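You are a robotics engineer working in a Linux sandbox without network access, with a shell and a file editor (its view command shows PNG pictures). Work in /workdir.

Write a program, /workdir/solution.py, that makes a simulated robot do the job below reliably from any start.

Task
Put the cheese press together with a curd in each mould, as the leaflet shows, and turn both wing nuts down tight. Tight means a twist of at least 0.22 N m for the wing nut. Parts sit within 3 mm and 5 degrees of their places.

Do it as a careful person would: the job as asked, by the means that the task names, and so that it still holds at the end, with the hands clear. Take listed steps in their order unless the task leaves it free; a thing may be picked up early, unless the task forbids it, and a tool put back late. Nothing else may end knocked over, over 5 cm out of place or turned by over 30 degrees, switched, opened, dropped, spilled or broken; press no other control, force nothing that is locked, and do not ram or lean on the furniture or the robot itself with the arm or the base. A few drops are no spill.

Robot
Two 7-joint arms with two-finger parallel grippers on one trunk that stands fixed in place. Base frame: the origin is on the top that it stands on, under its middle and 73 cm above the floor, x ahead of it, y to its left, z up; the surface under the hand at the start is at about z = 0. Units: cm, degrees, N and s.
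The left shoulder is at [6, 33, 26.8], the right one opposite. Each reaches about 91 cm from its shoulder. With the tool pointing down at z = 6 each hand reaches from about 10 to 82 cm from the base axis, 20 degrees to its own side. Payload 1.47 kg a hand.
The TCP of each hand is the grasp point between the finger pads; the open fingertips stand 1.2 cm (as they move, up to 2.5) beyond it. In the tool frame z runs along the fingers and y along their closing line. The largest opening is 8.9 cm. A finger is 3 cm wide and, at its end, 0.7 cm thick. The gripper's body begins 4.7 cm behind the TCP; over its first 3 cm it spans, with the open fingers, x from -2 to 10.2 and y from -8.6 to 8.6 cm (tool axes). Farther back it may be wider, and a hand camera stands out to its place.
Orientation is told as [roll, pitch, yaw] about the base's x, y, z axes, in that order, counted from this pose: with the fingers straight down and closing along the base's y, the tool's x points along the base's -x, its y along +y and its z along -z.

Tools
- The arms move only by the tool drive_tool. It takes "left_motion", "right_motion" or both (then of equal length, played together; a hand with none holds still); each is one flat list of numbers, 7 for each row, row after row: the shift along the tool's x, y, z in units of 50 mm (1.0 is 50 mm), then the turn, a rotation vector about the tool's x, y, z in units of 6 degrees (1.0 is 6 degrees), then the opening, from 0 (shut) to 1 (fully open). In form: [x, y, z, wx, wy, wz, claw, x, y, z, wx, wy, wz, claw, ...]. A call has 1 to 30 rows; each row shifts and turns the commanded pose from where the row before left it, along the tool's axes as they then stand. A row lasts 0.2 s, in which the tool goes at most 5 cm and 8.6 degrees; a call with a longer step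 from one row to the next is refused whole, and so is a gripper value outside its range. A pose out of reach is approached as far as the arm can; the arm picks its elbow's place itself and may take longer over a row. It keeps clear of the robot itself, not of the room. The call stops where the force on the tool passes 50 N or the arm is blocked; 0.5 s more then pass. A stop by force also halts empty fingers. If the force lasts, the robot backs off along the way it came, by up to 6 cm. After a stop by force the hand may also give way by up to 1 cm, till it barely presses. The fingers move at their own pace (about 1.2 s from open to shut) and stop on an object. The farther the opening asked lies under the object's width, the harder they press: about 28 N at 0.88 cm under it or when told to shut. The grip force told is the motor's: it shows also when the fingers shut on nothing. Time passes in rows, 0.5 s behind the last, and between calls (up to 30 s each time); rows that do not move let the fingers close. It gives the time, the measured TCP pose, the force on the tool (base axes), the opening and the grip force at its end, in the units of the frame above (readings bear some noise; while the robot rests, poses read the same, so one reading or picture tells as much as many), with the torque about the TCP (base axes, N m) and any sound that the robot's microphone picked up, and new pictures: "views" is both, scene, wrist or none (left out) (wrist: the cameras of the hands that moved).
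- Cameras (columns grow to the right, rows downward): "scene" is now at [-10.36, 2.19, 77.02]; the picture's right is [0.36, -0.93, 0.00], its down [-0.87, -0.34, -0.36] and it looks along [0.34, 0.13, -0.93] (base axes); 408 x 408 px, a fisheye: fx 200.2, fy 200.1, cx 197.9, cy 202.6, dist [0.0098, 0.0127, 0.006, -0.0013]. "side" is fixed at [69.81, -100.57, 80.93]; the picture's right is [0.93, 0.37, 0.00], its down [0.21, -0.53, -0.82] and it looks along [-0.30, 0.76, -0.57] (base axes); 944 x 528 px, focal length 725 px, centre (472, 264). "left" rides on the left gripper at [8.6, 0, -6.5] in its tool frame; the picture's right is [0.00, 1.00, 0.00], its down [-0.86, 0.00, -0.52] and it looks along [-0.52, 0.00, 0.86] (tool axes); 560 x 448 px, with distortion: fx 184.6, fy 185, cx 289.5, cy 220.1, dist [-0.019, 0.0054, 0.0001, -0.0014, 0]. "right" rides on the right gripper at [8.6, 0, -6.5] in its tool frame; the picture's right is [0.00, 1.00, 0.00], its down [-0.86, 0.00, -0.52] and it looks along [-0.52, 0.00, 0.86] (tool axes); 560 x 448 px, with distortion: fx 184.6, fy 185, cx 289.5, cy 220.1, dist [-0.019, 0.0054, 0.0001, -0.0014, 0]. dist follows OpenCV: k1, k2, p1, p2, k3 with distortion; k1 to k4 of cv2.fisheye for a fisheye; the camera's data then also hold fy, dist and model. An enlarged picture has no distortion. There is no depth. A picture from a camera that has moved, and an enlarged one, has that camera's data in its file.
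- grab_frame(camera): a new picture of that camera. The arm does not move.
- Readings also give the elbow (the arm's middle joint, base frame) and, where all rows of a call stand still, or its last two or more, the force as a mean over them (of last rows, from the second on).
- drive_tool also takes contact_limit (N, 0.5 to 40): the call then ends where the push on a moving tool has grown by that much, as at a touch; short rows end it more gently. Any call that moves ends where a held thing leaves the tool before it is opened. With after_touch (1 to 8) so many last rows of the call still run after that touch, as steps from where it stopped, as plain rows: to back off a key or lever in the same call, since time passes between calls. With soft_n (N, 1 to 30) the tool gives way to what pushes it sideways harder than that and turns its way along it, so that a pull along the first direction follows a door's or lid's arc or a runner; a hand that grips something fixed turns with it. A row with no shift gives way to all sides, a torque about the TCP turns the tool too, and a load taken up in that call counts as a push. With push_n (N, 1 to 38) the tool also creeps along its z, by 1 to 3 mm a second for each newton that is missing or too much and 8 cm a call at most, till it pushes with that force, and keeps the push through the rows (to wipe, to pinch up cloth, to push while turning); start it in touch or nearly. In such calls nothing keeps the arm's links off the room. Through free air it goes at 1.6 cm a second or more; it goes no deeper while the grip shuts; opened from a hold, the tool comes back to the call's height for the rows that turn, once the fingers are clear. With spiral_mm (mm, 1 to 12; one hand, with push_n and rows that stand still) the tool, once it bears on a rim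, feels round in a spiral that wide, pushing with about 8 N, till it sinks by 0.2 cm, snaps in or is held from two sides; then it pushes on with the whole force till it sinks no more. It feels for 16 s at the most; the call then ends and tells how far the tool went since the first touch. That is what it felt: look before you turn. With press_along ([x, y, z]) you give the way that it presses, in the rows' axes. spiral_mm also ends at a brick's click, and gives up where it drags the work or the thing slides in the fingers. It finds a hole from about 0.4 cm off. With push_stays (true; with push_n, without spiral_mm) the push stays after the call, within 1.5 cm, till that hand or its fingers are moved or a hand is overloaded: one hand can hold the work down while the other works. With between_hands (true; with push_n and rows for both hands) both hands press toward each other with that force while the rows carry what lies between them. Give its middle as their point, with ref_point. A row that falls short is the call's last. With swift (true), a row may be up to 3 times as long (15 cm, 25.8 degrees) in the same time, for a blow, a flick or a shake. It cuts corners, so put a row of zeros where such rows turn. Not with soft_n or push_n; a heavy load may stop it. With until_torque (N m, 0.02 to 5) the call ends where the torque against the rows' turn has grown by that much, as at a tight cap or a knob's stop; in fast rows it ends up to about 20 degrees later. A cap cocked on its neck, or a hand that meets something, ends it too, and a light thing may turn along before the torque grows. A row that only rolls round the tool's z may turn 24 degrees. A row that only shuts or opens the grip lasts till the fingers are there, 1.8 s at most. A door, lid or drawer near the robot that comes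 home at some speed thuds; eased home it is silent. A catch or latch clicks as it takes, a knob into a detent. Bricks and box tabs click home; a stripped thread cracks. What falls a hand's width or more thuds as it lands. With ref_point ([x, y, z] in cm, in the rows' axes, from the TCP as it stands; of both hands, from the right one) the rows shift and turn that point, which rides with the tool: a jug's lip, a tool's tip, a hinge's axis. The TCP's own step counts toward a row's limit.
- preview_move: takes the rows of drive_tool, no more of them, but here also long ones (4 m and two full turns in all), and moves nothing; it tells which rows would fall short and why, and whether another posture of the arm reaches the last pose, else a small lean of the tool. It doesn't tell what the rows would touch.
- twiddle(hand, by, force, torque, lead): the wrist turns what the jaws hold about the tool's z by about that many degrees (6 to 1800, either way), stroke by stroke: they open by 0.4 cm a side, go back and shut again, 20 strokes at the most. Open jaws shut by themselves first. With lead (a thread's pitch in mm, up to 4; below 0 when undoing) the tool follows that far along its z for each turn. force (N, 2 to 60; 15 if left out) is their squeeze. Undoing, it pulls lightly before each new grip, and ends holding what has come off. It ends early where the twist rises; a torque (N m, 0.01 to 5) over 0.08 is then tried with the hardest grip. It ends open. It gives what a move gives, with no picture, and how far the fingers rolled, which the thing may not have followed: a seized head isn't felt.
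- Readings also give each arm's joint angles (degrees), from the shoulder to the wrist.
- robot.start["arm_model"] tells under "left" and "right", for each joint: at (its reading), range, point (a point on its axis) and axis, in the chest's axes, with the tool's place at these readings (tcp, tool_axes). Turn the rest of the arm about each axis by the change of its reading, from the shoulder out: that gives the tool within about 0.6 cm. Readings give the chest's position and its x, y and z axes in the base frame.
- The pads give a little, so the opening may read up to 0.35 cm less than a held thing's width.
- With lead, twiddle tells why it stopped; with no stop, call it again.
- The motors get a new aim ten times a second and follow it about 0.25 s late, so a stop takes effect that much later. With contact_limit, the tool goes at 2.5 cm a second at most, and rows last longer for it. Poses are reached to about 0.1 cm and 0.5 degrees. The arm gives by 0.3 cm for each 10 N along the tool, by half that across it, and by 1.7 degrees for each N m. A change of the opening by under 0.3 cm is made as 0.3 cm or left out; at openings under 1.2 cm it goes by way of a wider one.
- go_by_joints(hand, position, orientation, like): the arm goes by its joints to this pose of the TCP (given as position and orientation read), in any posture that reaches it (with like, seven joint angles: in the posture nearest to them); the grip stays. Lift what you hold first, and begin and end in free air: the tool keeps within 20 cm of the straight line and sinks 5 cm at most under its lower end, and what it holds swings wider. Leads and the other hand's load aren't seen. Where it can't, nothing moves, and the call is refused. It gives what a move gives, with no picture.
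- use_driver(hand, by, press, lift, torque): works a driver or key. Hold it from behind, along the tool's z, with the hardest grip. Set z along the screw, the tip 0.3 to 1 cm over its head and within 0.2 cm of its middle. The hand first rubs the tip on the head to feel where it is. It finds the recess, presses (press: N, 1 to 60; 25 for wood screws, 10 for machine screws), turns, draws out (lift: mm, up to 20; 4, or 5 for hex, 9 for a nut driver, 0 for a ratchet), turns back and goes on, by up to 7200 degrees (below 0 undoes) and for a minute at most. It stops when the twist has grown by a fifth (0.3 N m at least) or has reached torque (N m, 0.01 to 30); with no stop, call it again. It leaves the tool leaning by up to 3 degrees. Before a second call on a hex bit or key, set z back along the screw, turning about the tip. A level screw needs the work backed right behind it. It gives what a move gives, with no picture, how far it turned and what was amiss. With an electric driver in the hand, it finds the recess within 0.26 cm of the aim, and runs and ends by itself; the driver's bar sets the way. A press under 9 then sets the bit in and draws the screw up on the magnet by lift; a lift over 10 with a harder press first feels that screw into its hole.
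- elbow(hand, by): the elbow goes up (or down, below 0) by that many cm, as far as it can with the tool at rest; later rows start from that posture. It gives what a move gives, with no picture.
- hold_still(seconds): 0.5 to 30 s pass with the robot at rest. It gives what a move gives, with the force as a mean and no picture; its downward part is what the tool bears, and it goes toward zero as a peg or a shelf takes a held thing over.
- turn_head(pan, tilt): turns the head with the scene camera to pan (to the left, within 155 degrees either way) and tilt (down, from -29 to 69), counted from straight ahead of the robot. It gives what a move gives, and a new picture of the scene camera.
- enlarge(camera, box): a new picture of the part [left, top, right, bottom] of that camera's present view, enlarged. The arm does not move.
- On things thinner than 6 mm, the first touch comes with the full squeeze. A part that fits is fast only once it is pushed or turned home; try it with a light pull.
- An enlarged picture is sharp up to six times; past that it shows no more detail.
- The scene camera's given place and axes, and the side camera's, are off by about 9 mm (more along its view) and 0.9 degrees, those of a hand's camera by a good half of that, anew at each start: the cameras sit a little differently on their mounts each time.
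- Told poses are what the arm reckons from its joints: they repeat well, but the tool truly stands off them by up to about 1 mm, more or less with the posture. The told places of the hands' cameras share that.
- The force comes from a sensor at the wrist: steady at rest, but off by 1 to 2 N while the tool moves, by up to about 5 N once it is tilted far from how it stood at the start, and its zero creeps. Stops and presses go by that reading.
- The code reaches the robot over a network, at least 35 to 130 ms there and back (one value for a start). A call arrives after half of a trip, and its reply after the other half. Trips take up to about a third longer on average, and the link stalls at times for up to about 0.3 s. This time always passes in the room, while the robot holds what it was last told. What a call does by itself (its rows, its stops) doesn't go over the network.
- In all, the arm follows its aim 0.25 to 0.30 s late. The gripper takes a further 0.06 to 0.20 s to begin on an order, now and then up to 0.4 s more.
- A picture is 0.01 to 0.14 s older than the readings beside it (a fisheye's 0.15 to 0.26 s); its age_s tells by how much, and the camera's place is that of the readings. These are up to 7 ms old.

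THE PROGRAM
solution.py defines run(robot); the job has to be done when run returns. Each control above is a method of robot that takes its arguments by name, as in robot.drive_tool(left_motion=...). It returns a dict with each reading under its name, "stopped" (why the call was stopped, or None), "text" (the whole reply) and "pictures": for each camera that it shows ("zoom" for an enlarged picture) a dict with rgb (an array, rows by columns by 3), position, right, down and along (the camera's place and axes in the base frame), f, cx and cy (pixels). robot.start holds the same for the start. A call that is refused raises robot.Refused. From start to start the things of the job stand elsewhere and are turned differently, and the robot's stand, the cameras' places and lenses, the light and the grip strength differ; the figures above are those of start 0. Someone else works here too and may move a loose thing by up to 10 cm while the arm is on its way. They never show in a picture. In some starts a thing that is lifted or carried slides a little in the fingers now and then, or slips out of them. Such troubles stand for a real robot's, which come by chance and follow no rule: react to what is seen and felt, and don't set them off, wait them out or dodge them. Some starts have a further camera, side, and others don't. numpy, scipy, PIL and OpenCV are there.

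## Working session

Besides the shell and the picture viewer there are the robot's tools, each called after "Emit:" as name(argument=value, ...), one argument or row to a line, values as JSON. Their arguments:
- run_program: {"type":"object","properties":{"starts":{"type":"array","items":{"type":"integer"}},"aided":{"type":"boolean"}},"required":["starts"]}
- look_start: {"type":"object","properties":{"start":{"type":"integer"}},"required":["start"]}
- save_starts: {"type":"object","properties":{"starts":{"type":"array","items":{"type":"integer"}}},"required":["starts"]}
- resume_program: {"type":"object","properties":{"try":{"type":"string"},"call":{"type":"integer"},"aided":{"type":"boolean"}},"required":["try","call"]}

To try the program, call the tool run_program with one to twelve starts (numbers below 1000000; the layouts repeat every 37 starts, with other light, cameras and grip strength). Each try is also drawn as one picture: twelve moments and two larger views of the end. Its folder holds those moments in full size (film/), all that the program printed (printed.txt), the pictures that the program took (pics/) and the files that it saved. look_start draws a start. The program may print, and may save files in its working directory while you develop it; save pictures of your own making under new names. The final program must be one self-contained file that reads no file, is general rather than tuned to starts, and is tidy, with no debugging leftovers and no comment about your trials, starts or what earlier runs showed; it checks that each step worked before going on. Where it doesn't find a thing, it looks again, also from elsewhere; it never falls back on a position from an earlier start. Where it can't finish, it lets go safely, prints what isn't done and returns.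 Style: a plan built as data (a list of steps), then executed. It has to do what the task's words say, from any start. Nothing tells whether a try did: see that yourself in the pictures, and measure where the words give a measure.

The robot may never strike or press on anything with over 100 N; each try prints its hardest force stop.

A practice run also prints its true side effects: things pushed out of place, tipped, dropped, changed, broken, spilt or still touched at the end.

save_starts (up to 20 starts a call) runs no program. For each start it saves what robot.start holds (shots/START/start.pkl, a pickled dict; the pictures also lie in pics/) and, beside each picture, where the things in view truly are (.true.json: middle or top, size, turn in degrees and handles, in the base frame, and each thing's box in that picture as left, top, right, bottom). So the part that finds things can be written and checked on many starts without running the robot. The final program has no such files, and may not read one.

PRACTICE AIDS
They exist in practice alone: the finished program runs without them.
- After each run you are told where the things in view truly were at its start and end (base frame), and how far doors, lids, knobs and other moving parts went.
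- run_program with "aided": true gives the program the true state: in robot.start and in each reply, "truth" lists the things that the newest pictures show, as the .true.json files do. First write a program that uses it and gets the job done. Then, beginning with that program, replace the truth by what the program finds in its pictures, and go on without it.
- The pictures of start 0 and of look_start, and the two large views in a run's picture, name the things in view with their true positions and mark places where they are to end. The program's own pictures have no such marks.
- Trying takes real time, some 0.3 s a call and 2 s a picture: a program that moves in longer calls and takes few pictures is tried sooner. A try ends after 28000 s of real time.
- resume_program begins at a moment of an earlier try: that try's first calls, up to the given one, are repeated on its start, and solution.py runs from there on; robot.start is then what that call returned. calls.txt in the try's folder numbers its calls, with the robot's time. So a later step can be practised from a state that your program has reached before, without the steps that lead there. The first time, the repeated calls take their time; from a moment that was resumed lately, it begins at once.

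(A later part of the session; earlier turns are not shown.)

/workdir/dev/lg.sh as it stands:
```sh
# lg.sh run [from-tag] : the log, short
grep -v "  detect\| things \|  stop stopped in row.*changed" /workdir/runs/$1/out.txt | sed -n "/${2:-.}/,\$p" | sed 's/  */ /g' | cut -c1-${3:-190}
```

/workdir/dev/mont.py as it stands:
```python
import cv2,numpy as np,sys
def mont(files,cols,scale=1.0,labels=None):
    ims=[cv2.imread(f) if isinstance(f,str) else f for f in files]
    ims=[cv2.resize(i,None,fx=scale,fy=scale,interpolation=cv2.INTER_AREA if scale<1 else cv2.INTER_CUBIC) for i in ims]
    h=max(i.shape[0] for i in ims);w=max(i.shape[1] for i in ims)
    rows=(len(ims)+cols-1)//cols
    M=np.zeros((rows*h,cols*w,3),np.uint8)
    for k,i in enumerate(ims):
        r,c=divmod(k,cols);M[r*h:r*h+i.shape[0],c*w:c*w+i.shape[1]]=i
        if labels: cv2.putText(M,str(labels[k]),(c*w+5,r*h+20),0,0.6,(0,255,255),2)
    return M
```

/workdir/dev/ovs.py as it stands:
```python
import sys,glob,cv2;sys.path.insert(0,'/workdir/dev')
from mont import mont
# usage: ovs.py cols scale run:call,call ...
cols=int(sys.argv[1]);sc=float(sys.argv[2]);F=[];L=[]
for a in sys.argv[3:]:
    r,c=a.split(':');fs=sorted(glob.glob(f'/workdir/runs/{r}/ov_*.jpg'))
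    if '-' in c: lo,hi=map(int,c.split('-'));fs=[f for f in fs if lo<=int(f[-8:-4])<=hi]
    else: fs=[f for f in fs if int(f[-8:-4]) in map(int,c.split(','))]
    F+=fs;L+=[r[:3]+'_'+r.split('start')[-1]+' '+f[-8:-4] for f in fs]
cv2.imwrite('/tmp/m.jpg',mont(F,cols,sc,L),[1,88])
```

View /tmp/m.jpg

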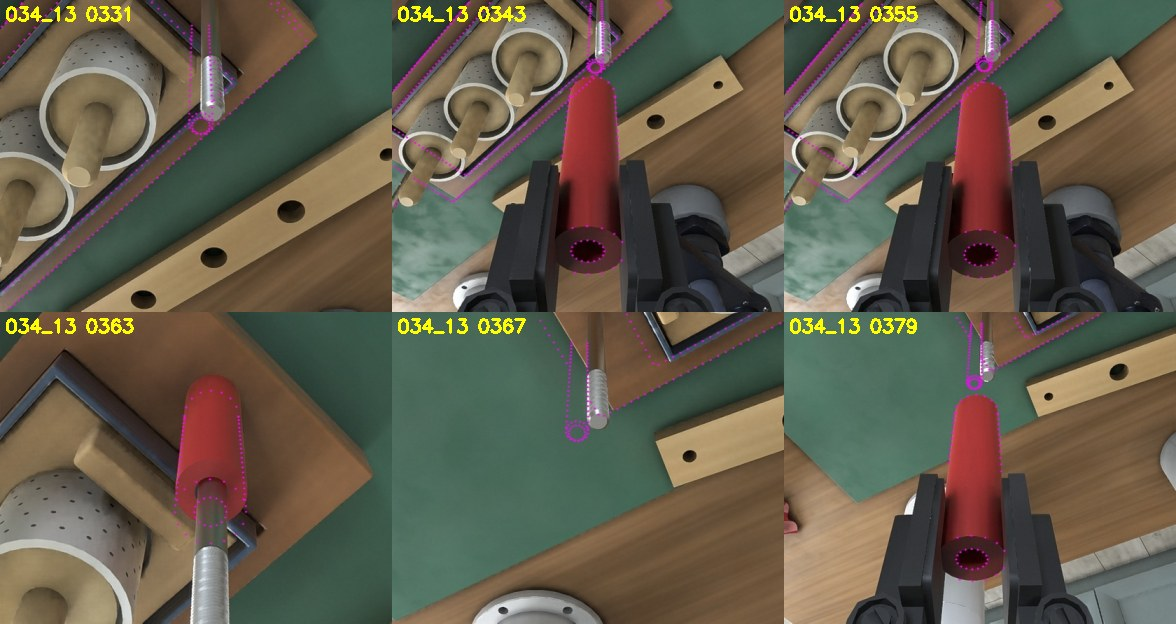

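```bash
cd /workdir; bash dev/lg.sh 034_start13 "===== 00" 160 | grep -a "refit base\|refit pan\|refit mould\|judge\|=====\|lower\|TROUBLE" | head -100
```

```text
 85.5 #65 ===== 00
 124.0 #73 refit base [-0.03 0.02 -0.05 0. 0. -0.01] 0.99 0.85 248
 131.8 #77 refit pan [-0.07 -0.14 -0.12 0. 0. 0. ] 0.97 0.99 185
 151.3 #87 refit base [ 0. 0.03 -0.01 0. -0. -0.15] 0.90 0.82 37
 155.8 #89 lower True -0.08 [-0.3 0.4 -0.1] [-0.28 -0.04 0. ]
 160.0 #93 judge pan [-0.05 -0.01 -0.07 0.05 0.01 -0.06] 0.95 0.99 181
 160.0 #93 judge pan [-0.05 -0.02 -0.12 0.31 -0.02 -0.02] 0.96 0.99 181
 160.0 #93 ===== 01
 165.1 #97 refit mould holder [ 0.09 0. 0.06 -0. 0. 0.19] 0.96 0.94 271
 179.7 #106 refit pan [ 0.11 -0.11 -0.07 -0. 0. -0.03] 0.81 0.92 139
 184.6 #108 lower True 0.07 [-0.3 0.3 -0.4] [ 0.06 -0.07 0.02]
 188.5 #112 judge mould holder [-0.04 -0.03 0.04 0.04 0.02 -0.2 ] 0.97 0.92 168
 188.5 #112 judge mould holder [-0.04 -0.06 0.07 0.27 0.13 -0.08] 0.98 0.91 195
 188.5 #112 ===== 02
 205.6 #128 refit mould [ 0. -0.01 -0.04 0. 0. 0. ] 0.91 0.99 84
 220.7 #137 refit mould holder [-0.03 -0.09 0.01 0. -0. -0.09] 0.97 0.96 47
 225.2 #139 lower False -0.09 [-0.9 1. 3.5] [ 0.02 0.01 -0.04]
 229.5 #143 judge mould [ 0.05 0.06 -0.01 -0. 0.01 -0. ] 0.94 0.97 76
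 229.5 #143 judge mould [ 0.03 0.06 -0.05 0.03 0.34 -0. ] 0.94 0.97 76
 229.5 #143 ===== 03
 242.4 #155 refit mould [-0.02 -0.08 -0.08 -0. 0. 0. ] 0.88 0.99 96
 255.2 #164 refit mould holder [-0.04 -0.08 0.01 0. 0. 0.09] 0.89 0.87 23
 260.2 #166 lower True -0.04 [0. 0.2 1.7] [-0.03 0.03 0.02]
 264.1 #170 judge mould [-0.16 0.06 -0.01 0. 0.01 0. ] 0.84 0.98 75
 264.1 #170 judge mould [-0.14 0.07 -0.04 0.1 0.01 0. ] 0.85 0.98 75
 264.1 #170 ===== 04
 274.2 #179 refit mould [ 0.04 -0.01 -0.05 -0. -0. 0. ] 0.85 0.99 97
 288.9 #188 refit mould holder [ 0.08 0.1 0. 0. -0. 0.13] 0.86 0.93 28
 293.8 #190 lower True -0.08 [-0.2 0.1 2.3] [-0.05 -0.01 -0.01]
 297.7 #194 judge mould [-0.17 -0.08 -0.03 0. 0.02 0. ] 0.97 0.87 75
 297.7 #194 judge mould [-0.14 -0.08 -0.09 -0.02 0.18 -0. ] 0.97 0.87 75
 297.7 #194 ===== 05
 325.8 #212 refit mould [ 0.1 0.03 -0.01 0. -0. 0. ] 0.85 0.91 51
 330.8 #214 lower False -0.03 [ 0.3 -0.1 -0.9] [0. 0.03 0. ]
 334.8 #218 refit mould [-0.01 0.01 -0.01 0. -0. 0. ] 0.88 0.90 75
 334.8 #218 judge curd [-0.19 0.1 -0.01 -0. 0. 0. ] 0.73 0.98 29
 334.8 #218 judge curd [ 0.01 0.1 -0.36 -0.08 -0.23 -0. ] 0.90 0.98 31
 334.8 #218 ===== 06
 359.9 #235 refit mould [-0. 0.04 -0. 0. -0. 0. ] 0.85 0.90 50
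 364.9 #237 lower False -0.02 [ 0.1 0. -0.8] [0. 0.02 0. ]
 368.8 #241 refit mould [-0.01 0.01 -0.03 0. 0. 0. ] 0.85 0.75 74
 368.8 #241 judge curd [-0.16 0.04 -0.01 -0. 0. 0. ] 0.69 0.98 30
 368.8 #241 judge curd [ 0.03 0.06 -0.36 0.34 0.01 -0. ] 0.89 0.98 31
 368.8 #241 ===== 07
 391.7 #258 refit mould [ 0.09 -0.02 -0.01 0. -0. 0. ] 0.94 0.91 53
 396.6 #260 lower False -0.03 [ 0.3 0.1 -0.3] [-0.02 0.03 0. ]
 400.5 #264 refit mould [ 0.27 -0. -0.01 -0. -0. 0. ] 0.89 0.86 77
 400.5 #264 judge curd [-0.15 -0.07 0. 0. -0. 0. ] 0.91 0.98 30
 400.5 #264 judge curd [-0.17 -0.07 0.03 0.13 0.15 0. ] 0.90 0.98 29
 400.5 #264 ===== 08
 415.8 #277 refit mould [ 0.33 -0.05 0. 0. 0. 0. ] 0.88 0.67 47
 416.9 #279 refit mould [ 0.07 -0.04 -0. 0. 0. 0. ] 0.90 0.65 47
 421.8 #281 lower False -0.30 [0.3 0.7 1.4] [-0.02 0.02 0.01]
 425.7 #285 refit mould [-0.03 -0.01 -0.01 0. -0. 0. ] 0.94 0.77 68
 425.7 #285 judge plunger [-0.1 0.1 -0. 0.01 0.01 0. ] 0.84 0.99 37
 425.7 #285 judge plunger [-0.2 -0.03 1.17 -1.14 -4.2 0. ] 0.73 0.97 54
 425.7 #285 ===== 09
 442.7 #298 refit mould [ 0. 0.02 -0. 0. 0. 0. ] 0.89 0.70 47
 447.9 #300 lower False -0.21 [0. 0.7 1.8] [-0.01 0.07 0. ]
 451.8 #304 refit mould [-0.03 0.1 -0.02 0. 0. 0. ] 0.94 0.77 67
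 451.8 #304 judge plunger [-0.11 -0.01 -0. 0. 0.01 -0. ] 0.82 0.99 42
 451.8 #304 judge plunger [-0.14 -0.06 0.98 -0.49 -4. -0. ] 0.75 0.97 54
 451.8 #304 ===== 10
 471.1 #317 refit mould [ 0.37 0. 0. -0. 0. 0. ] 0.94 0.84 48
 472.2 #319 refit mould [ 0. 0. 0. -0. -0. 0.] 0.92 0.83 48
 477.1 #321 lower False -0.23 [0.2 0.5 1.4] [-0.07 0.07 0. ]
 481.1 #325 refit mould [-0.03 -0.1 -0.01 -0. -0. 0. ] 0.97 0.83 68
 481.1 #325 judge plunger [-0.1 -0.05 -0. -0.01 0.01 -0. ] 0.86 0.99 40
 481.1 #325 judge plunger [-0.1 -0.09 0.8 -0.4 -3.52 -0. ] 0.75 0.98 54
 481.1 #325 ===== 11
 494.1 #331 refit base [ 0.22 0.38 -0. -0. 0. -0.17] 0.70 0.46 87
 510.7 #343 refit base [ 0.02 0.08 -0.04 -0. 0. -0.06] 0.64 0.54 141
 514.5 #345 lower True 12.72 [0. 0.7 0.7] [-0.02 0.04 0. ]
 533.1 #347 lower True 12.68 [-0.3 0.7 0.4] [-0.06 0. 0. ]
 551.4 #349 lower True 12.65 [0.1 0.7 1.4] [0.01 0.08 0.01]
 570.5 #351 lower True 8.41 [0.3 0.6 1.4] [0.04 0.06 0.01]
 573.0 #355 refit base [ 0.06 -0.05 -0.03 -0. 0. 0.11] 0.72 0.51 147
 577.0 #357 lower True 12.66 [0. 0.1 0.4] [0.06 0.05 0.01]
 600.7 #359 lower False -0.01 [ 2.4 -1.1 -0.1] [ 0.06 -0.02 0. ]
 604.4 #363 judge spacer [-0.05 0.39 0. -0.01 0.01 0. ] 0.46 0.97 30
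 604.4 #363 judge spacer [-0.78 0.46 0.44 0.35 4.16 -0. ] 0.71 0.97 40
 604.4 #363 ===== 12
 608.1 #367 refit base [ 0.22 -0.03 0. 0. 0. -0.03] 0.52 0.52 61
 621.9 #379 refit base [ 0.16 -0.02 0. 0. 0. -0.05] 0.56 0.56 55
 625.8 #381 lower True 12.72 [0.2 0.1 1. ] [ 0.04 0.1 -0.01]
 644.1 #383 lower True 12.64 [-0.3 0.4 0.9] [0. 0.06 0. ]
 662.1 #385 lower True 12.60 [0. 0.4 1.1] [-0.02 0.07 0. ]
 680.1 #387 lower True 12.55 [-0.1 0. 1. ] [0.03 0.11 0.01]
 682.1 #391 refit base [ 0.04 0.01 0. 0. -0. -0.03] 0.52 0.55 55
 686.1 #393 lower True 12.60 [-0.1 0.2 0.8] [0.02 0.06 0. ]
 704.6 #395 lower True 12.56 [-0.3 0.1 1.3] [0.04 0.05 0. ]
 722.6 #397 lower True 12.58 [ 0.2 -0.1 0.4] [0.06 0.01 0. ]
 741.7 #399 lower False -0.04 [ 0.6 -0.6 -1.2] [ 0.02 -0.02 0.01]
 745.8 #403 judge spacer [ 0.04 0.12 0. 0. 0. -0. ] 0.25 0.79 29
 745.8 #403 judge spacer [ 0.28 0.78 0.51 1.19 -1.97 -0. ] 0.32 0.91 28
 756.6 #409 judge spacer [-0.15 0.12 0. 0. -0. 0. ] 0.31 0.82 88
 756.6 #409 judge spacer [-0.59 0.71 0.58 0.44 3.11 0. ] 0.42 0.96 100
 756.6 #409 TROUBLE spacer 2 is not to be seen in its place 
 756.6 #409 ===== t409
 786.8 #429 refit base [ 0.22 -0.14 -0.01 0. -0. 0.11] 0.88 0.78 248
```

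```bash
cd /workdir; bash dev/lg.sh 034_start5 "===== 10" 170 | head -120
```

```text
 424.0 #282 ===== 10
 424.0 #283 grasp right plunger 0.79 [46.14 15.18 8. 0. 0. 43.46] [52.72 55.76 15.1 0. -0. 4.26] [0. 0. 7.] 3.40 0.00
 426.6 #286 refit plunger [-0.02 0.01 -0.03 -0. 0. 0. ] 0.86 0.97 67
 433.1 #289 gripped False 1.55 22.5 [0.2 0.3 0.1] [-0.04 0.06 0.01]
 435.6 #292 hold 0 0.00 0 [-0.11 0. -0.04 -0.22 -0.13 -0. ] 0.90 0.87 51 1.55 22.4
 439.5 #295 hold 0 0.00 0 [ 0.02 -0.01 -0.02 -0.05 -0.18 -0. ] 0.87 0.99 51 1.55 22.3
 439.5 #295 refit mould [ 0.17 0.13 -0. -0. 0. 0. ] 0.96 0.82 51
 444.6 #297 lower False -0.22 [ 0.3 -0.1 1.5] [-0.06 0.04 0. ]
 448.6 #301 refit mould [ 0.02 -0.06 0. -0. 0. 0. ] 0.97 0.88 69
 448.6 #301 judge plunger [-0.11 0.01 -0. -0. 0.01 -0. ] 0.87 0.99 40
 448.6 #301 judge plunger [-0.19 -0.01 1.12 -0.5 -4.41 -0. ] 0.81 0.97 55
 448.6 #301 ===== 11
 458.0 #305 grasp left spacer 2.13 [ 42.11 -2.74 9.6 0. 0. -39.94] [ 32.86 -26.51 12.15 -0. -0. -18.42] [0. 0. 8.6] 3.80 3.15
 462.3 #308 refit base [ 0.13 0.19 -0. -0. 0. -0.09] 0.91 0.62 46
 464.3 #311 refit spacer [-0.03 -0.03 -0.01 0. -0. -0. ] 0.93 0.96 43
 471.1 #314 gripped False 2.02 25.5 [-0.1 -0.2 0.6] [ 0.02 0.01 -0.02]
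 473.4 #317 hold 0 0.00 0 [ 0.04 -0.02 0.02 -0.17 -0.35 -0. ] 0.95 0.98 37 2.02 25.3
 476.1 #320 hold 0 0.00 0 [-0.01 -0. 0.01 -0.01 0.14 -0. ] 0.96 0.98 37 2.02 25.3
 476.1 #320 refit base [ 0.03 -0. -0. -0. -0. -0.02] 0.91 0.52 44
 481.6 #322 lower True 8.42 [0.4 0.1 0.2] [-0.04 0.07 -0.03]
 486.0 #323 lower False 0.05 [ 0. -0.1 0.2] [-0.01 0.01 -0.02]
 489.6 #327 judge spacer [-0.04 -0.05 -0. 0.01 -0. 0. ] 0.82 0.99 27
 489.6 #327 judge spacer [ 0.07 -0.03 0.09 0.14 -1.02 0. ] 0.82 0.99 27
 489.6 #327 ===== 12
 489.6 #328 grasp left spacer 2.74 [ 42.71 -10.1 9.6 -0. -0. -19.37] [ 52.39 -55.6 12.15 -0. -0. 25.56] [0. 0. 8.6] 3.80 3.15
 493.6 #331 refit base [-0.03 -0.04 -0.01 -0. 0. 0.02] 0.90 0.80 83
 497.5 #334 refit spacer [ 0. 0.08 -0.01 -0. 0. 0. ] 0.93 0.99 43
 504.2 #337 gripped False 1.91 25.2 [0.2 0.2 0.4] [-0.04 0.01 -0.02]
 506.5 #340 hold 0 0.00 0 [ 0.03 -0.02 0.03 0.48 -0.43 0.01] 0.95 0.98 35 1.91 24.9
 510.8 #343 hold 0 -0.00 0 [-0.01 0.01 0.02 0.04 0.25 0. ] 0.94 0.99 35 1.91 25.0
 510.8 #343 refit base [-0.01 0.03 0. -0. -0. -0.01] 0.89 0.60 115
 516.2 #345 lower True 8.55 [0.1 0. 0. ] [-0.03 0.03 -0.03]
 520.8 #346 lower False 0.07 [ 0.1 -0.2 0.1] [ 0.01 0.03 -0.03]
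 524.6 #350 judge spacer [ 0.02 0.01 0. 0. -0. -0. ] 0.79 0.99 25
 524.6 #350 judge spacer [ 0.05 0.01 0.03 0.04 -0.28 -0. ] 0.79 0.99 25
 524.6 #350 ===== 13
 524.6 #351 grasp left guide bar 0.01 [ 33.88 -59.18 3.64 -0. -0. -30.85] [ 41.42 -44.39 14.19 -0. -0. -45.64] [0. 0. 2.64] 5.80 0.00
 527.4 #354 refit base [ 0.02 0.03 -0. -0. 0. 0.01] 0.91 0.72 219
 530.3 #357 refit guide bar [-0.04 0.25 -0.01 0. -0. 0.05] 0.97 0.98 169
 536.9 #360 gripped False 4.0 26.1 [-0.8 0.4 3.9] [ 0.1 -0.02 -0.02]
 540.0 #363 hold 0 0.00 0 [-0.32 -0.01 -0.07 0.01 -0.07 0.06] 0.65 0.57 117 4.0 26.2
 540.0 #363 hold 0.40 0.00 0 [-0.21 -0.06 0.18 0.01 1.36 0.44] 0.48 0.56 116 4.0 26.2
 540.0 #363 hold 0 0.00 10 [-0.29 0.01 -0.07 -0.01 6.36 -0.91] 0.31 0.54 106 4.0 26.2
 540.0 #363 hold 0 0.00 -10 [-0.32 -0.02 -0.07 0.01 -0.25 0.02] 0.66 0.56 117 4.0 26.2
 540.0 #363 hold 0.90 0.00 0 [ 0.16 -0.25 0.83 -0.03 -1.43 -0.35] 0.33 0.53 120 4.0 26.2
 540.0 #363 hold 0.40 0.00 22 [-0.19 0.01 0.38 -0. 21.66 -0.11] 0.18 0.67 83 4.0 26.2
 540.0 #363 hold 0.40 0.00 -22 [ 0.28 0.1 0.42 0.08 -24.29 -0.96] 0.17 0.54 124 4.0 26.2
 540.0 #363 hold 0 0.00 40 [ 0.08 -0. 0.02 -0.02 40.4 -0.02] 0.25 0.53 29 4.0 26.2
 540.0 #363 hold 0 0.00 -40 [ 0.18 0.02 0.03 -0.01 -39.42 -0.1 ] 0.14 0.60 117 4.0 26.2
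 543.5 #366 hold 0 0.00 0 [-0.08 0. 0.01 0.01 0.09 -0.05] 0.72 0.71 116 4.0 26.6
 543.5 #366 hold 0.40 0.00 0 [-0.23 0. 0.12 0.04 0.2 -0.04] 0.72 0.71 120 4.0 26.6
 543.5 #366 hold 0 0.00 10 [-0.03 -0.01 -0.04 0.09 5.56 -1.42] 0.47 0.66 109 4.0 26.6
 543.5 #366 hold 0 0.00 -10 [-0.05 0. 0. 0.02 -0.13 -0.05] 0.73 0.69 116 4.0 26.6
 543.5 #366 hold 0.90 0.00 0 [-0.06 0.2 0.82 0.02 -0.17 -0.07] 0.36 0.63 127 4.0 26.6
 543.5 #366 hold 0.40 0.00 22 [-0.03 -0.01 0.4 0.01 22.29 0.12] 0.23 0.80 79 4.0 26.6
 543.5 #366 hold 0.40 0.00 -22 [ -0.36 0.1 0.35 -0. -19.94 -0.97] 0.25 0.63 120 4.0 26.6
 543.5 #366 hold 0 0.00 40 [-0. 0. 0. 0. 40. -0.] 0.00 0.42 0 4.0 26.6
 543.5 #366 hold 0 0.00 -40 [ -0.12 0.01 -0.03 -0.02 -39.57 0.08] 0.19 0.69 114 4.0 26.6
 543.5 #366 refit base [ 0. 0. 0. 0. -0. -0.] 0.00 0.50 0
 549.6 #368 lower True 4.94 [-0.1 0.1 -0.7] [-0.07 0. -0.03]
 550.6 #369 lower True 4.94 [ 0. 0. -1.2] [-0.1 0.01 -0.03]
 551.7 #370 lower True 4.93 [ 0.3 0.1 -0.1] [-0.17 0.06 -0.03]
 568.6 #371 spiral [ 0.37 0.4 -0.12] None
 570.7 #372 lower True 2.32 [-0.1 0. 1.4] [-0.19 0.02 -0.04]
 574.1 #376 hold 0 0.00 0 [-0.09 -0.05 -0.09 0. 0.33 -1. ] 0.29 0.45 117 4.0 25.9
 574.1 #376 hold 0.40 0.00 0 [ 0.23 -0.05 0.47 0.01 0.56 -0.16] 0.31 0.52 118 4.0 25.9
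 574.1 #376 hold 0 0.00 10 [-0.14 -0. -0.13 0.03 9.19 0.11] 0.71 0.53 101 4.0 25.9
 574.1 #376 hold 0 0.00 -10 [ 0.02 0.11 -0.12 0.03 -10.25 -0.73] 0.31 0.49 110 4.0 25.9
 574.1 #376 hold 0.90 0.00 0 [ 0.05 0.02 0.95 -0. -0.82 0.35] 0.34 0.51 123 4.0 25.9
 574.1 #376 hold 0.40 0.00 22 [-0.38 -0.03 0.35 0.03 20.28 0.1 ] 0.24 0.59 82 4.0 25.9
 574.1 #376 hold 0.40 0.00 -22 [ -0.29 0.11 0.41 0.05 -17.58 -0.77] 0.30 0.51 114 4.0 25.9
 574.1 #376 hold 0 0.00 40 [-0. -0. 0. 0. 40. 0.] 0.00 0.56 0 4.0 25.9
 574.1 #376 hold 0 0.00 -40 [ -0.06 -0.02 -0.02 -0.04 -40.75 -0.37] 0.25 0.61 112 4.0 25.9
 574.1 #376 refit base [ 0. 0. 0. 0. -0. -0.] 0.00 0.50 0
 575.6 #378 hold 0 0.00 0 [ 0.03 -0. -0.05 0.03 0.33 -0.18] 0.73 0.53 100 4.0 26.3
 575.6 #378 hold 0.40 0.00 0 [-0.2 0. 0.11 0.05 0.19 -0.06] 0.74 0.52 101 4.0 26.3
 575.6 #378 hold 0 0.00 10 [-0.06 0. -0.01 -0.03 10.28 -0.04] 0.22 0.51 82 4.0 26.3
 575.6 #378 hold 0 0.00 -10 [ 0.03 0.08 0.03 -0. -10.79 -0.32] 0.29 0.49 110 4.0 26.3
 575.6 #378 hold 0.90 0.00 0 [-0.02 0.1 0.89 -0.05 -1.23 -0.77] 0.28 0.45 109 4.0 26.3
 575.6 #378 hold 0.40 0.00 22 [ 0.03 -0.01 0.41 0.03 22.16 0.02] 0.33 0.48 59 4.0 26.3
 575.6 #378 hold 0.40 0.00 -22 [ -0.16 0.14 0.35 0.01 -24.9 -0.37] 0.28 0.56 117 4.0 26.3
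 575.6 #378 hold 0 0.00 40 [-0.1 -0. -0.02 -0.09 39.66 -0.05] 0.28 0.69 43 4.0 26.3
 575.6 #378 hold 0 0.00 -40 [ -0.01 0.01 0.01 -0.03 -40.13 -0.41] 0.22 0.64 123 4.0 26.3
 575.6 #378 refit base [ 0. 0. 0. 0. -0. -0.] 0.00 0.50 0
 581.3 #380 lower True 3.70 [-0.5 1.4 -0.1] [-0.07 0.01 0.01]
 582.4 #381 lower True 3.49 [ 0. 1. -1.1] [-0.04 0.01 -0.03]
 583.5 #382 lower True 3.39 [0.4 3.2 0.3] [-0.25 0.04 -0.08]
 583.5 #383 stop stopped in row 2 (left hand): it sank and bears again, or is held from
 592.0 #383 spiral [-0.14 0.09 -0.71] stopped in row 2 (left hand): it sank and bears again, or is held from two sides; the commanded pose is now the measured one
 593.1 #384 lower True 2.56 [-0.4 2.6 1.1] [-0.19 0.06 0.02]
 595.9 #388 hold 0 0.00 0 [ 0.09 0.07 -0.03 -0.03 -0.3 -0.9 ] 0.35 0.36 102 4.0 26.4
 595.9 #388 hold 0.40 0.00 0 [ 0.08 -0.03 0.4 -0.03 -0.48 -0.32] 0.33 0.36 104 4.0 26.4
 595.9 #388 hold 0 0.00 10 [-0.07 0.01 -0.03 0.01 8.36 -0.06] 0.75 0.41 84 4.0 26.4
 595.9 #388 hold 0 0.00 -10 [ -0.04 0.05 0. 0.01 -12.39 -0.05] 0.27 0.40 107 4.0 26.4
 595.9 #388 hold 0.90 0.00 0 [ 0.01 0.01 0.89 -0.03 2.17 -0. ] 0.32 0.37 101 4.0 26.4
 595.9 #388 hold 0.40 0.00 22 [-0.01 -0. 0.41 -0.02 22.09 -0.05] 0.33 0.36 57 4.0 26.4
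 595.9 #388 hold 0.40 0.00 -22 [ -0.22 0.16 0.4 0.01 -22.39 -0.71] 0.24 0.41 115 4.0 26.4
 595.9 #388 hold 0 0.00 40 [-0.03 0.01 -0.01 0.08 39.86 -0.04] 0.26 0.36 45 4.0 26.4
 595.9 #388 hold 0 0.00 -40 [ -0.11 -0. 0.03 0.16 -40.76 1.92] 0.22 0.48 123 4.0 26.4
 595.9 #388 refit base [ 0. 0. 0. 0. -0. -0.] 0.00 0.50 0
 597.2 #390 hold 0 0.00 0 [ 0.01 0. -0.01 0. 0.09 -0.08] 0.77 0.42 84 4.0 25.3
 597.2 #390 hold 0.40 0.00 0 [-0.26 0. 0.16 -0. 0.13 -0.03] 0.70 0.43 84 4.0 25.3
 597.2 #390 hold 0 0.00 10 [-0.14 0.01 -0.04 -0.02 8.85 -0.22] 0.32 0.36 64 4.0 25.3
 597.2 #390 hold 0 0.00 -10 [ 0.04 0.04 0.02 -0.02 -10.57 -0.41] 0.26 0.43 103 4.0 25.3
 597.2 #390 hold 0.90 0.00 0 [-0.09 0.09 0.89 -0.12 -1.73 -0.59] 0.25 0.42 94 4.0 25.3
 597.2 #390 hold 0.40 0.00 22 [-0. 0. 0.4 -0. 22. 0. ] 0.00 0.39 0 4.0 25.3
 597.2 #390 hold 0.40 0.00 -22 [ -0.21 -0.09 0.37 -0.08 -24.17 -0.36] 0.28 0.48 114 4.0 25.3
 597.2 #390 hold 0 0.00 40 [-0.08 -0.02 -0.03 0.02 40.19 -0.04] 0.25 0.60 61 4.0 25.3
 597.2 #390 hold 0 0.00 -40 [ 0.05 0.05 -0.02 -0.1 -36.87 -0.35] 0.30 0.48 109 4.0 25.3
 597.2 #390 refit base [ 0. 0. 0. 0. -0. -0.] 0.00 0.50 0
 602.8 #392 lower True 3.69 [ 0.4 0.5 -0.9] [-0.13 0.05 -0.05]
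 603.9 #393 lower True 3.49 [0.3 1.6 0.2] [-0.1 0.05 -0.03]
 604.9 #394 lower True 3.38 [ 0.3 0.9 -1.2] [-0.13 0.06 0. ]
 622.1 #395 spiral [-0.13 0.17 -0.99] None
 623.1 #396 lower True 2.33 [0.8 4. 1.9] [-0.12 0.02 -0.09]
 625.0 #397 TROUBLE the guide bar does not go into its place 
 625.0 #397 ===== t397
 629.5 #401 stop stopped in row 14 (left hand): the force on the tool passed its limit 
 636.5 #405 grasp left guide bar 1.35 [ 33. -57.84 4.09 -18.39 -0.18 -31.85] [ 41.46 -44.38 14.64 -0. -0. -45.63] [0. 0. 3.09] 5.80 0.00
 638.4 #408 refit base [ 0.08 0.04 0. 0. -0. -0.06] 0.92 0.72 219
```

```bash
cd /workdir; python3 dev/ovs.py 3 1.0 034_start5:354,357,363,366,376,388
```

```text
(no output)
```

View /tmp/m.jpg

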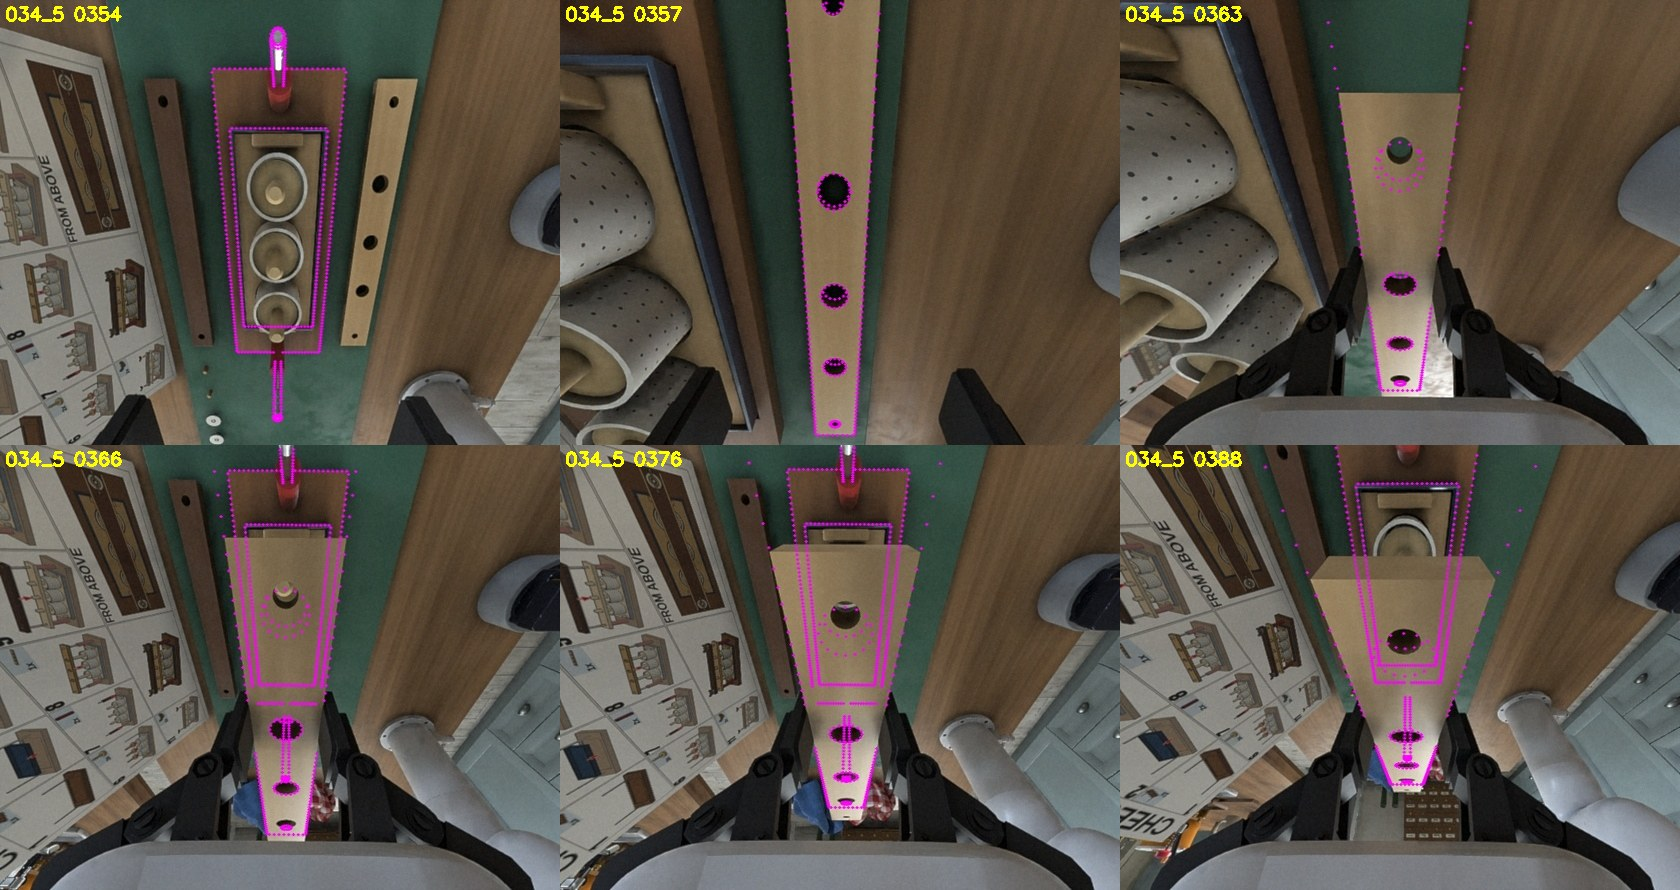

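```bash
cd /workdir; grep -a -v "  stop stopped in row.*changed" runs/034_start4/out.txt | sed -n '/===== 04/,/#493/p' | sed 's/  */ /g' | cut -c1-230 | grep -av "recheck\|hold 0\.[49]\|hold 0 -\?0.00 -\?[14]0" | head -70
```

```text
 239.1 #153 ===== 04
 245.5 #156 preview left hand would fall short: row 17, 18, 19, 20, 21, 22 (row 17: the arm would meet the other arm; short by 5.7 cm and 3.0 degrees; another posture of 
 245.5 #157 preview left hand would fall short: row 17, 18, 19, 20, 21, 22 (row 17: the arm would meet the other arm; short by 5.7 cm and 3.0 degrees; another posture of 
 245.5 #158 preview left hand would fall short: row 17, 18, 19, 20, 21, 22 (row 17: the arm would meet the other arm; short by 5.1 cm and 7.0 degrees; another posture of 
 245.5 #159 preview left hand would fall short: row 17, 18, 19, 20, 21, 22 (row 17: the arm would meet the other arm; short by 5.7 cm and 3.0 degrees; another posture of 
 245.5 #160 preview left hand would fall short: row 17, 18, 19, 20, 21, 22 (row 17: the arm would meet the other arm; short by 5.7 cm and 3.0 degrees; another posture of 
 245.5 #161 preview left hand would fall short: row 17, 18, 19, 20, 21, 22 (row 17: the arm would meet the other arm; short by 6.8 cm and 9.0 degrees; another posture of 
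 245.5 #162 preview left hand would fall short: row 17, 18, 19, 20, 21 (row 17: the arm would meet the other arm; short by 1.0 cm and 1.0 degrees; another posture of the 
 245.5 #163 preview left hand would fall short: row 17, 18, 19, 20, 21 (row 17: the arm would meet the other arm; short by 1.0 cm and 1.0 degrees; another posture of the 
 245.5 #164 preview left hand would fall short: row 18, 19, 20, 21 (row 18: the arm would meet the other arm; short by 4.3 cm and 0.0 degrees; another posture of the arm 
 245.5 #165 preview left hand would fall short: row 9, 10, 11, 12, 13 (row 9: the arm would meet the other arm; short by 6.3 cm and 12.0 degrees; another posture of the a
 245.5 #166 preview left hand would fall short: row 17, 18, 19, 20, 21 (row 17: the arm would meet the other arm; short by 1.0 cm and 1.0 degrees; another posture of the 
 245.5 #167 preview left hand would fall short: row 17, 18, 19, 20, 21 (row 17: the arm would meet the other arm; short by 0.7 cm and 0.0 degrees; another posture of the 
 245.5 #168 preview left hand would fall short: row 17, 18, 19, 20, 21 (row 17: the arm would meet the other arm; short by 0.7 cm and 0.0 degrees; another posture of the 
 245.5 #169 preview left hand would fall short: row 9, 10, 11, 12, 13, 14, 15, 16 (row 9: the arm would meet the other arm; short by 5.6 cm and 12.0 degrees; another post
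 245.5 #170 preview left hand would fall short: row 17, 18, 19, 20, 21, 22 (row 17: the arm would meet the other arm; short by 5.7 cm and 3.0 degrees; another posture of 
 245.5 #171 preview left hand would fall short: row 17, 18, 19, 20, 21, 22, 23 (row 17: the arm would meet the other arm; short by 5.7 cm and 3.0 degrees; another posture
 245.5 #172 preview left hand would fall short: row 17, 18, 19, 20, 21, 22, 23 (row 17: the arm would meet the other arm; short by 5.7 cm and 3.0 degrees; another posture
 245.5 #173 grasp right mould 4.33 [ 14.61 54.9 5.69 -12.22 8.69 -0.31] [ 28.27 44.95 6.69 -12.98 7.52 14.98] [1.24 0. 5.56] 7.60 0.00
 254.4 #176 refit mould [ 0. 0.08 -0.04 -0. -0. -0. ] 0.79 0.93 97
 262.5 #179 gripped False 5.63 27.2 [ 0.1 -0.2 0.1] [ 0.03 0.05 -0.01]
 264.8 #182 hold 0 0.00 0 [-0.09 0. 0.01 0.07 1.74 -0.05] 0.43 0.96 66 5.63 0.0
 264.8 #182 TROUBLE the mould is not as it should be between the fingers 
 264.8 #182 ===== t182
 266.7 #184 stop stopped in row 1 (right hand): the held thing left the tool; the comma
 267.2 #184 TROUBLE the right hand did not get there: stopped in row 1 (right hand): the held thing left the tool; the commanded pose is now the measured one 
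 267.2 #184 ===== t184
 268.8 #185 TROUBLE no mould is to be seen 
 268.8 #185 ===== t185
 292.4 #201 base [-0.14 0.06 0.13 -0. 0. -0.03] 0.89 482
 292.4 #201 seat mould 3 0.24 0.16 313
 292.4 #201 detect mould (0.26 n102 [35 9 9] 141) (0.23 n155 [34 10 6] 81) (0.21 n190 [35 6 8] 112) (0.20 n152 [37 10 8] 97)
 292.4 #201 detect mould (0.27 n183 [36 9 8] 73) (0.21 n122 [38 2 7] 96) (0.20 n118 [33 6 7] 87) (0.20 n166 [32 5 10] 109)
 292.4 #201 detect mould (0.22 n120 [34 2 7] 97) (0.19 n115 [36 2 9] 117) (0.15 n122 [34 7 6] 64) (0.14 n124 [38 6 6] 84)
 292.4 #201 detect mould 
 292.4 #201 things [('guide bar', [23.5, 8.9, 1.7], 0), ('press bar', [47.4, 8.8, 1.9], 0), ('curd', [29.6, -22.3, 3.1], 0), ('curd', [40.1, -12.5, 3.1], 0), ('curd', [37.5, -29.0, 3.1], 0), ('plunger', [49.9, -14.2, 4.6], 0), ('p
 365.4 #259 base [0.14 0.07 0. 0. 0. 0.15] 0.88 960
 365.4 #259 seat mould 3 0.29 0.17 289
 365.4 #259 detect mould (0.38 n133 [ 29 -42 5] 125) (0.34 n128 [ 29 -37 1] 55) (0.32 n122 [ 25 -43 5] 132) (0.32 n124 [ 25 -37 1] 53)
 365.4 #259 detect mould (0.29 n160 [ 31 -42 6] 130) (0.27 n167 [ 31 -37 2] 48) (0.00 n0 [ 10 -17 3] 85) (0.00 n0 [ 10 -14 3] 59)
 365.4 #259 detect mould (0.32 n171 [ 21 -39 3] 91) (0.31 n161 [ 28 -39 3] 90) (0.00 n0 [ 10 -17 3] 90) (0.00 n0 [ 10 -14 3] 55)
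 365.4 #259 detect mould (0.37 n102 [ 24 -39 4] 99) (0.34 n134 [ 18 -39 3] 85) (0.32 n147 [ 26 -38 4] 81) (0.29 n141 [ 20 -38 5] 104)
 365.4 #259 things [('guide bar', [23.4, 8.9, 1.7], 0), ('press bar', [47.4, 8.9, 1.9], 0), ('curd', [29.6, -22.3, 3.1], 0), ('curd', [40.1, -12.5, 3.1], 0), ('curd', [37.5, -29.0, 3.1], 0), ('plunger', [49.9, -14.2, 4.6], 0), ('p
 365.4 #259 TROUBLE no mould is to be seen 
 365.4 #259 ===== t259
 399.2 #276 base [-0.14 -0.06 0.12 -0. 0. -0.13] 0.83 492
 399.2 #276 seat mould 3 0.25 0.15 315
 399.2 #276 detect mould (0.25 n186 [37 11 8] 99) (0.24 n191 [38 9 7] 83) (0.21 n178 [34 8 8] 93) (0.20 n153 [36 10 6] 61)
 399.2 #276 detect mould (0.26 n174 [37 9 12] 172) (0.25 n235 [36 9 6] 9) (0.24 n166 [35 9 11] 150) (0.22 n103 [36 9 11] 26)
 399.2 #276 detect mould 
 399.2 #276 things [('guide bar', [23.5, 8.8, 1.7], 0), ('press bar', [47.5, 8.8, 1.9], 0), ('curd', [29.6, -22.3, 3.1], 0), ('curd', [40.1, -12.5, 3.1], 0), ('curd', [37.5, -29.0, 3.1], 0), ('plunger', [49.9, -14.2, 4.6], 0), ('p
 477.8 #335 base [ 0.15 0.09 -0.03 0. 0. 0.07] 0.89 996
 477.8 #335 seat mould 3 0.28 0.17 265
 477.8 #335 detect mould (0.55 n65 [ 27 -38 0] 55) (0.54 n61 [ 24 -38 0] 55) (0.53 n65 [ 27 -43 4] 125) (0.53 n50 [ 22 -38 0] 55)
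 477.8 #335 things [('guide bar', [23.4, 8.9, 1.7], 0), ('press bar', [47.4, 9.0, 1.9], 0), ('curd', [29.6, -22.3, 3.1], 0), ('curd', [40.1, -12.5, 3.1], 0), ('curd', [37.5, -29.0, 3.1], 0), ('plunger', [49.9, -14.1, 4.6], 0), ('p
 477.8 #336 grasp right mould 6.99 [ 23.11 -24.25 3.36 54.85 0.27 114.53] [56.81 58.85 9.22 -0. 0. 1.27] [0. 0. 5.72] 7.60 0.00
 489.7 #339 refit mould [ 0.37 0.09 -0.21 0.22 -3.91 -0.05] 0.31 0.16 97
 489.7 #339 TROUBLE the mould is no longer where it was 
 489.7 #339 ===== t339
 505.0 #352 seat mould 3 0.00 0.50 0
 505.0 #352 detect mould (0.30 n165 [ 29 -57 3] 73) (0.29 n186 [ 24 -57 3] 66) (0.28 n181 [ 30 -63 5] 108) (0.28 n192 [ 25 -63 6] 113)
 505.0 #352 detect mould (0.31 n303 [ 23 -56 4] 94) (0.31 n287 [ 23 -50 4] 85) (0.24 n174 [ 23 -57 4] 76) (0.24 n182 [ 23 -63 6] 112)
 505.0 #352 detect mould (0.30 n288 [ 23 -50 4] 85) (0.30 n304 [ 23 -56 4] 94) (0.25 n201 [ 20 -59 6] 92) (0.23 n187 [ 23 -53 5] 87)
 505.0 #352 detect mould (0.30 n299 [ 21 -56 4] 94) (0.28 n282 [ 21 -50 4] 86) (0.25 n308 [ 26 -56 4] 95) (0.24 n293 [ 26 -50 4] 84)
 505.0 #352 things [('guide bar', [23.4, 8.9, 1.7], 0), ('press bar', [47.4, 9.0, 1.9], 0), ('curd', [29.6, -22.3, 3.1], 0), ('curd', [40.1, -12.5, 3.1], 0), ('curd', [37.5, -29.0, 3.1], 0), ('plunger', [49.9, -14.1, 4.6], 0), ('p
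 588.8 #413 base [-0.02 -0.02 -0.04 0. -0. -0.01] 0.89 973
 588.8 #413 seat mould 3 0.28 0.17 307
 588.8 #413 detect mould (0.22 n184 [ 39 -42 7] 130) (0.19 n201 [ 41 -37 2] 49) (0.19 n201 [ 43 -41 5] 115) (0.15 n190 [ 38 -41 4] 94)
 588.8 #413 detect mould (0.36 n56 [ 43 -41 3] 67) (0.36 n70 [ 49 -43 5] 111) (0.30 n58 [ 46 -42 1] 2) (0.24 n184 [ 42 -40 2] 18)
 588.8 #413 detect mould (0.52 n65 [ 25 -38 0] 55) (0.51 n66 [ 25 -43 4] 126) (0.27 n61 [ 46 -43 1] 1) (0.23 n163 [ 40 -41 -1] 14)
```

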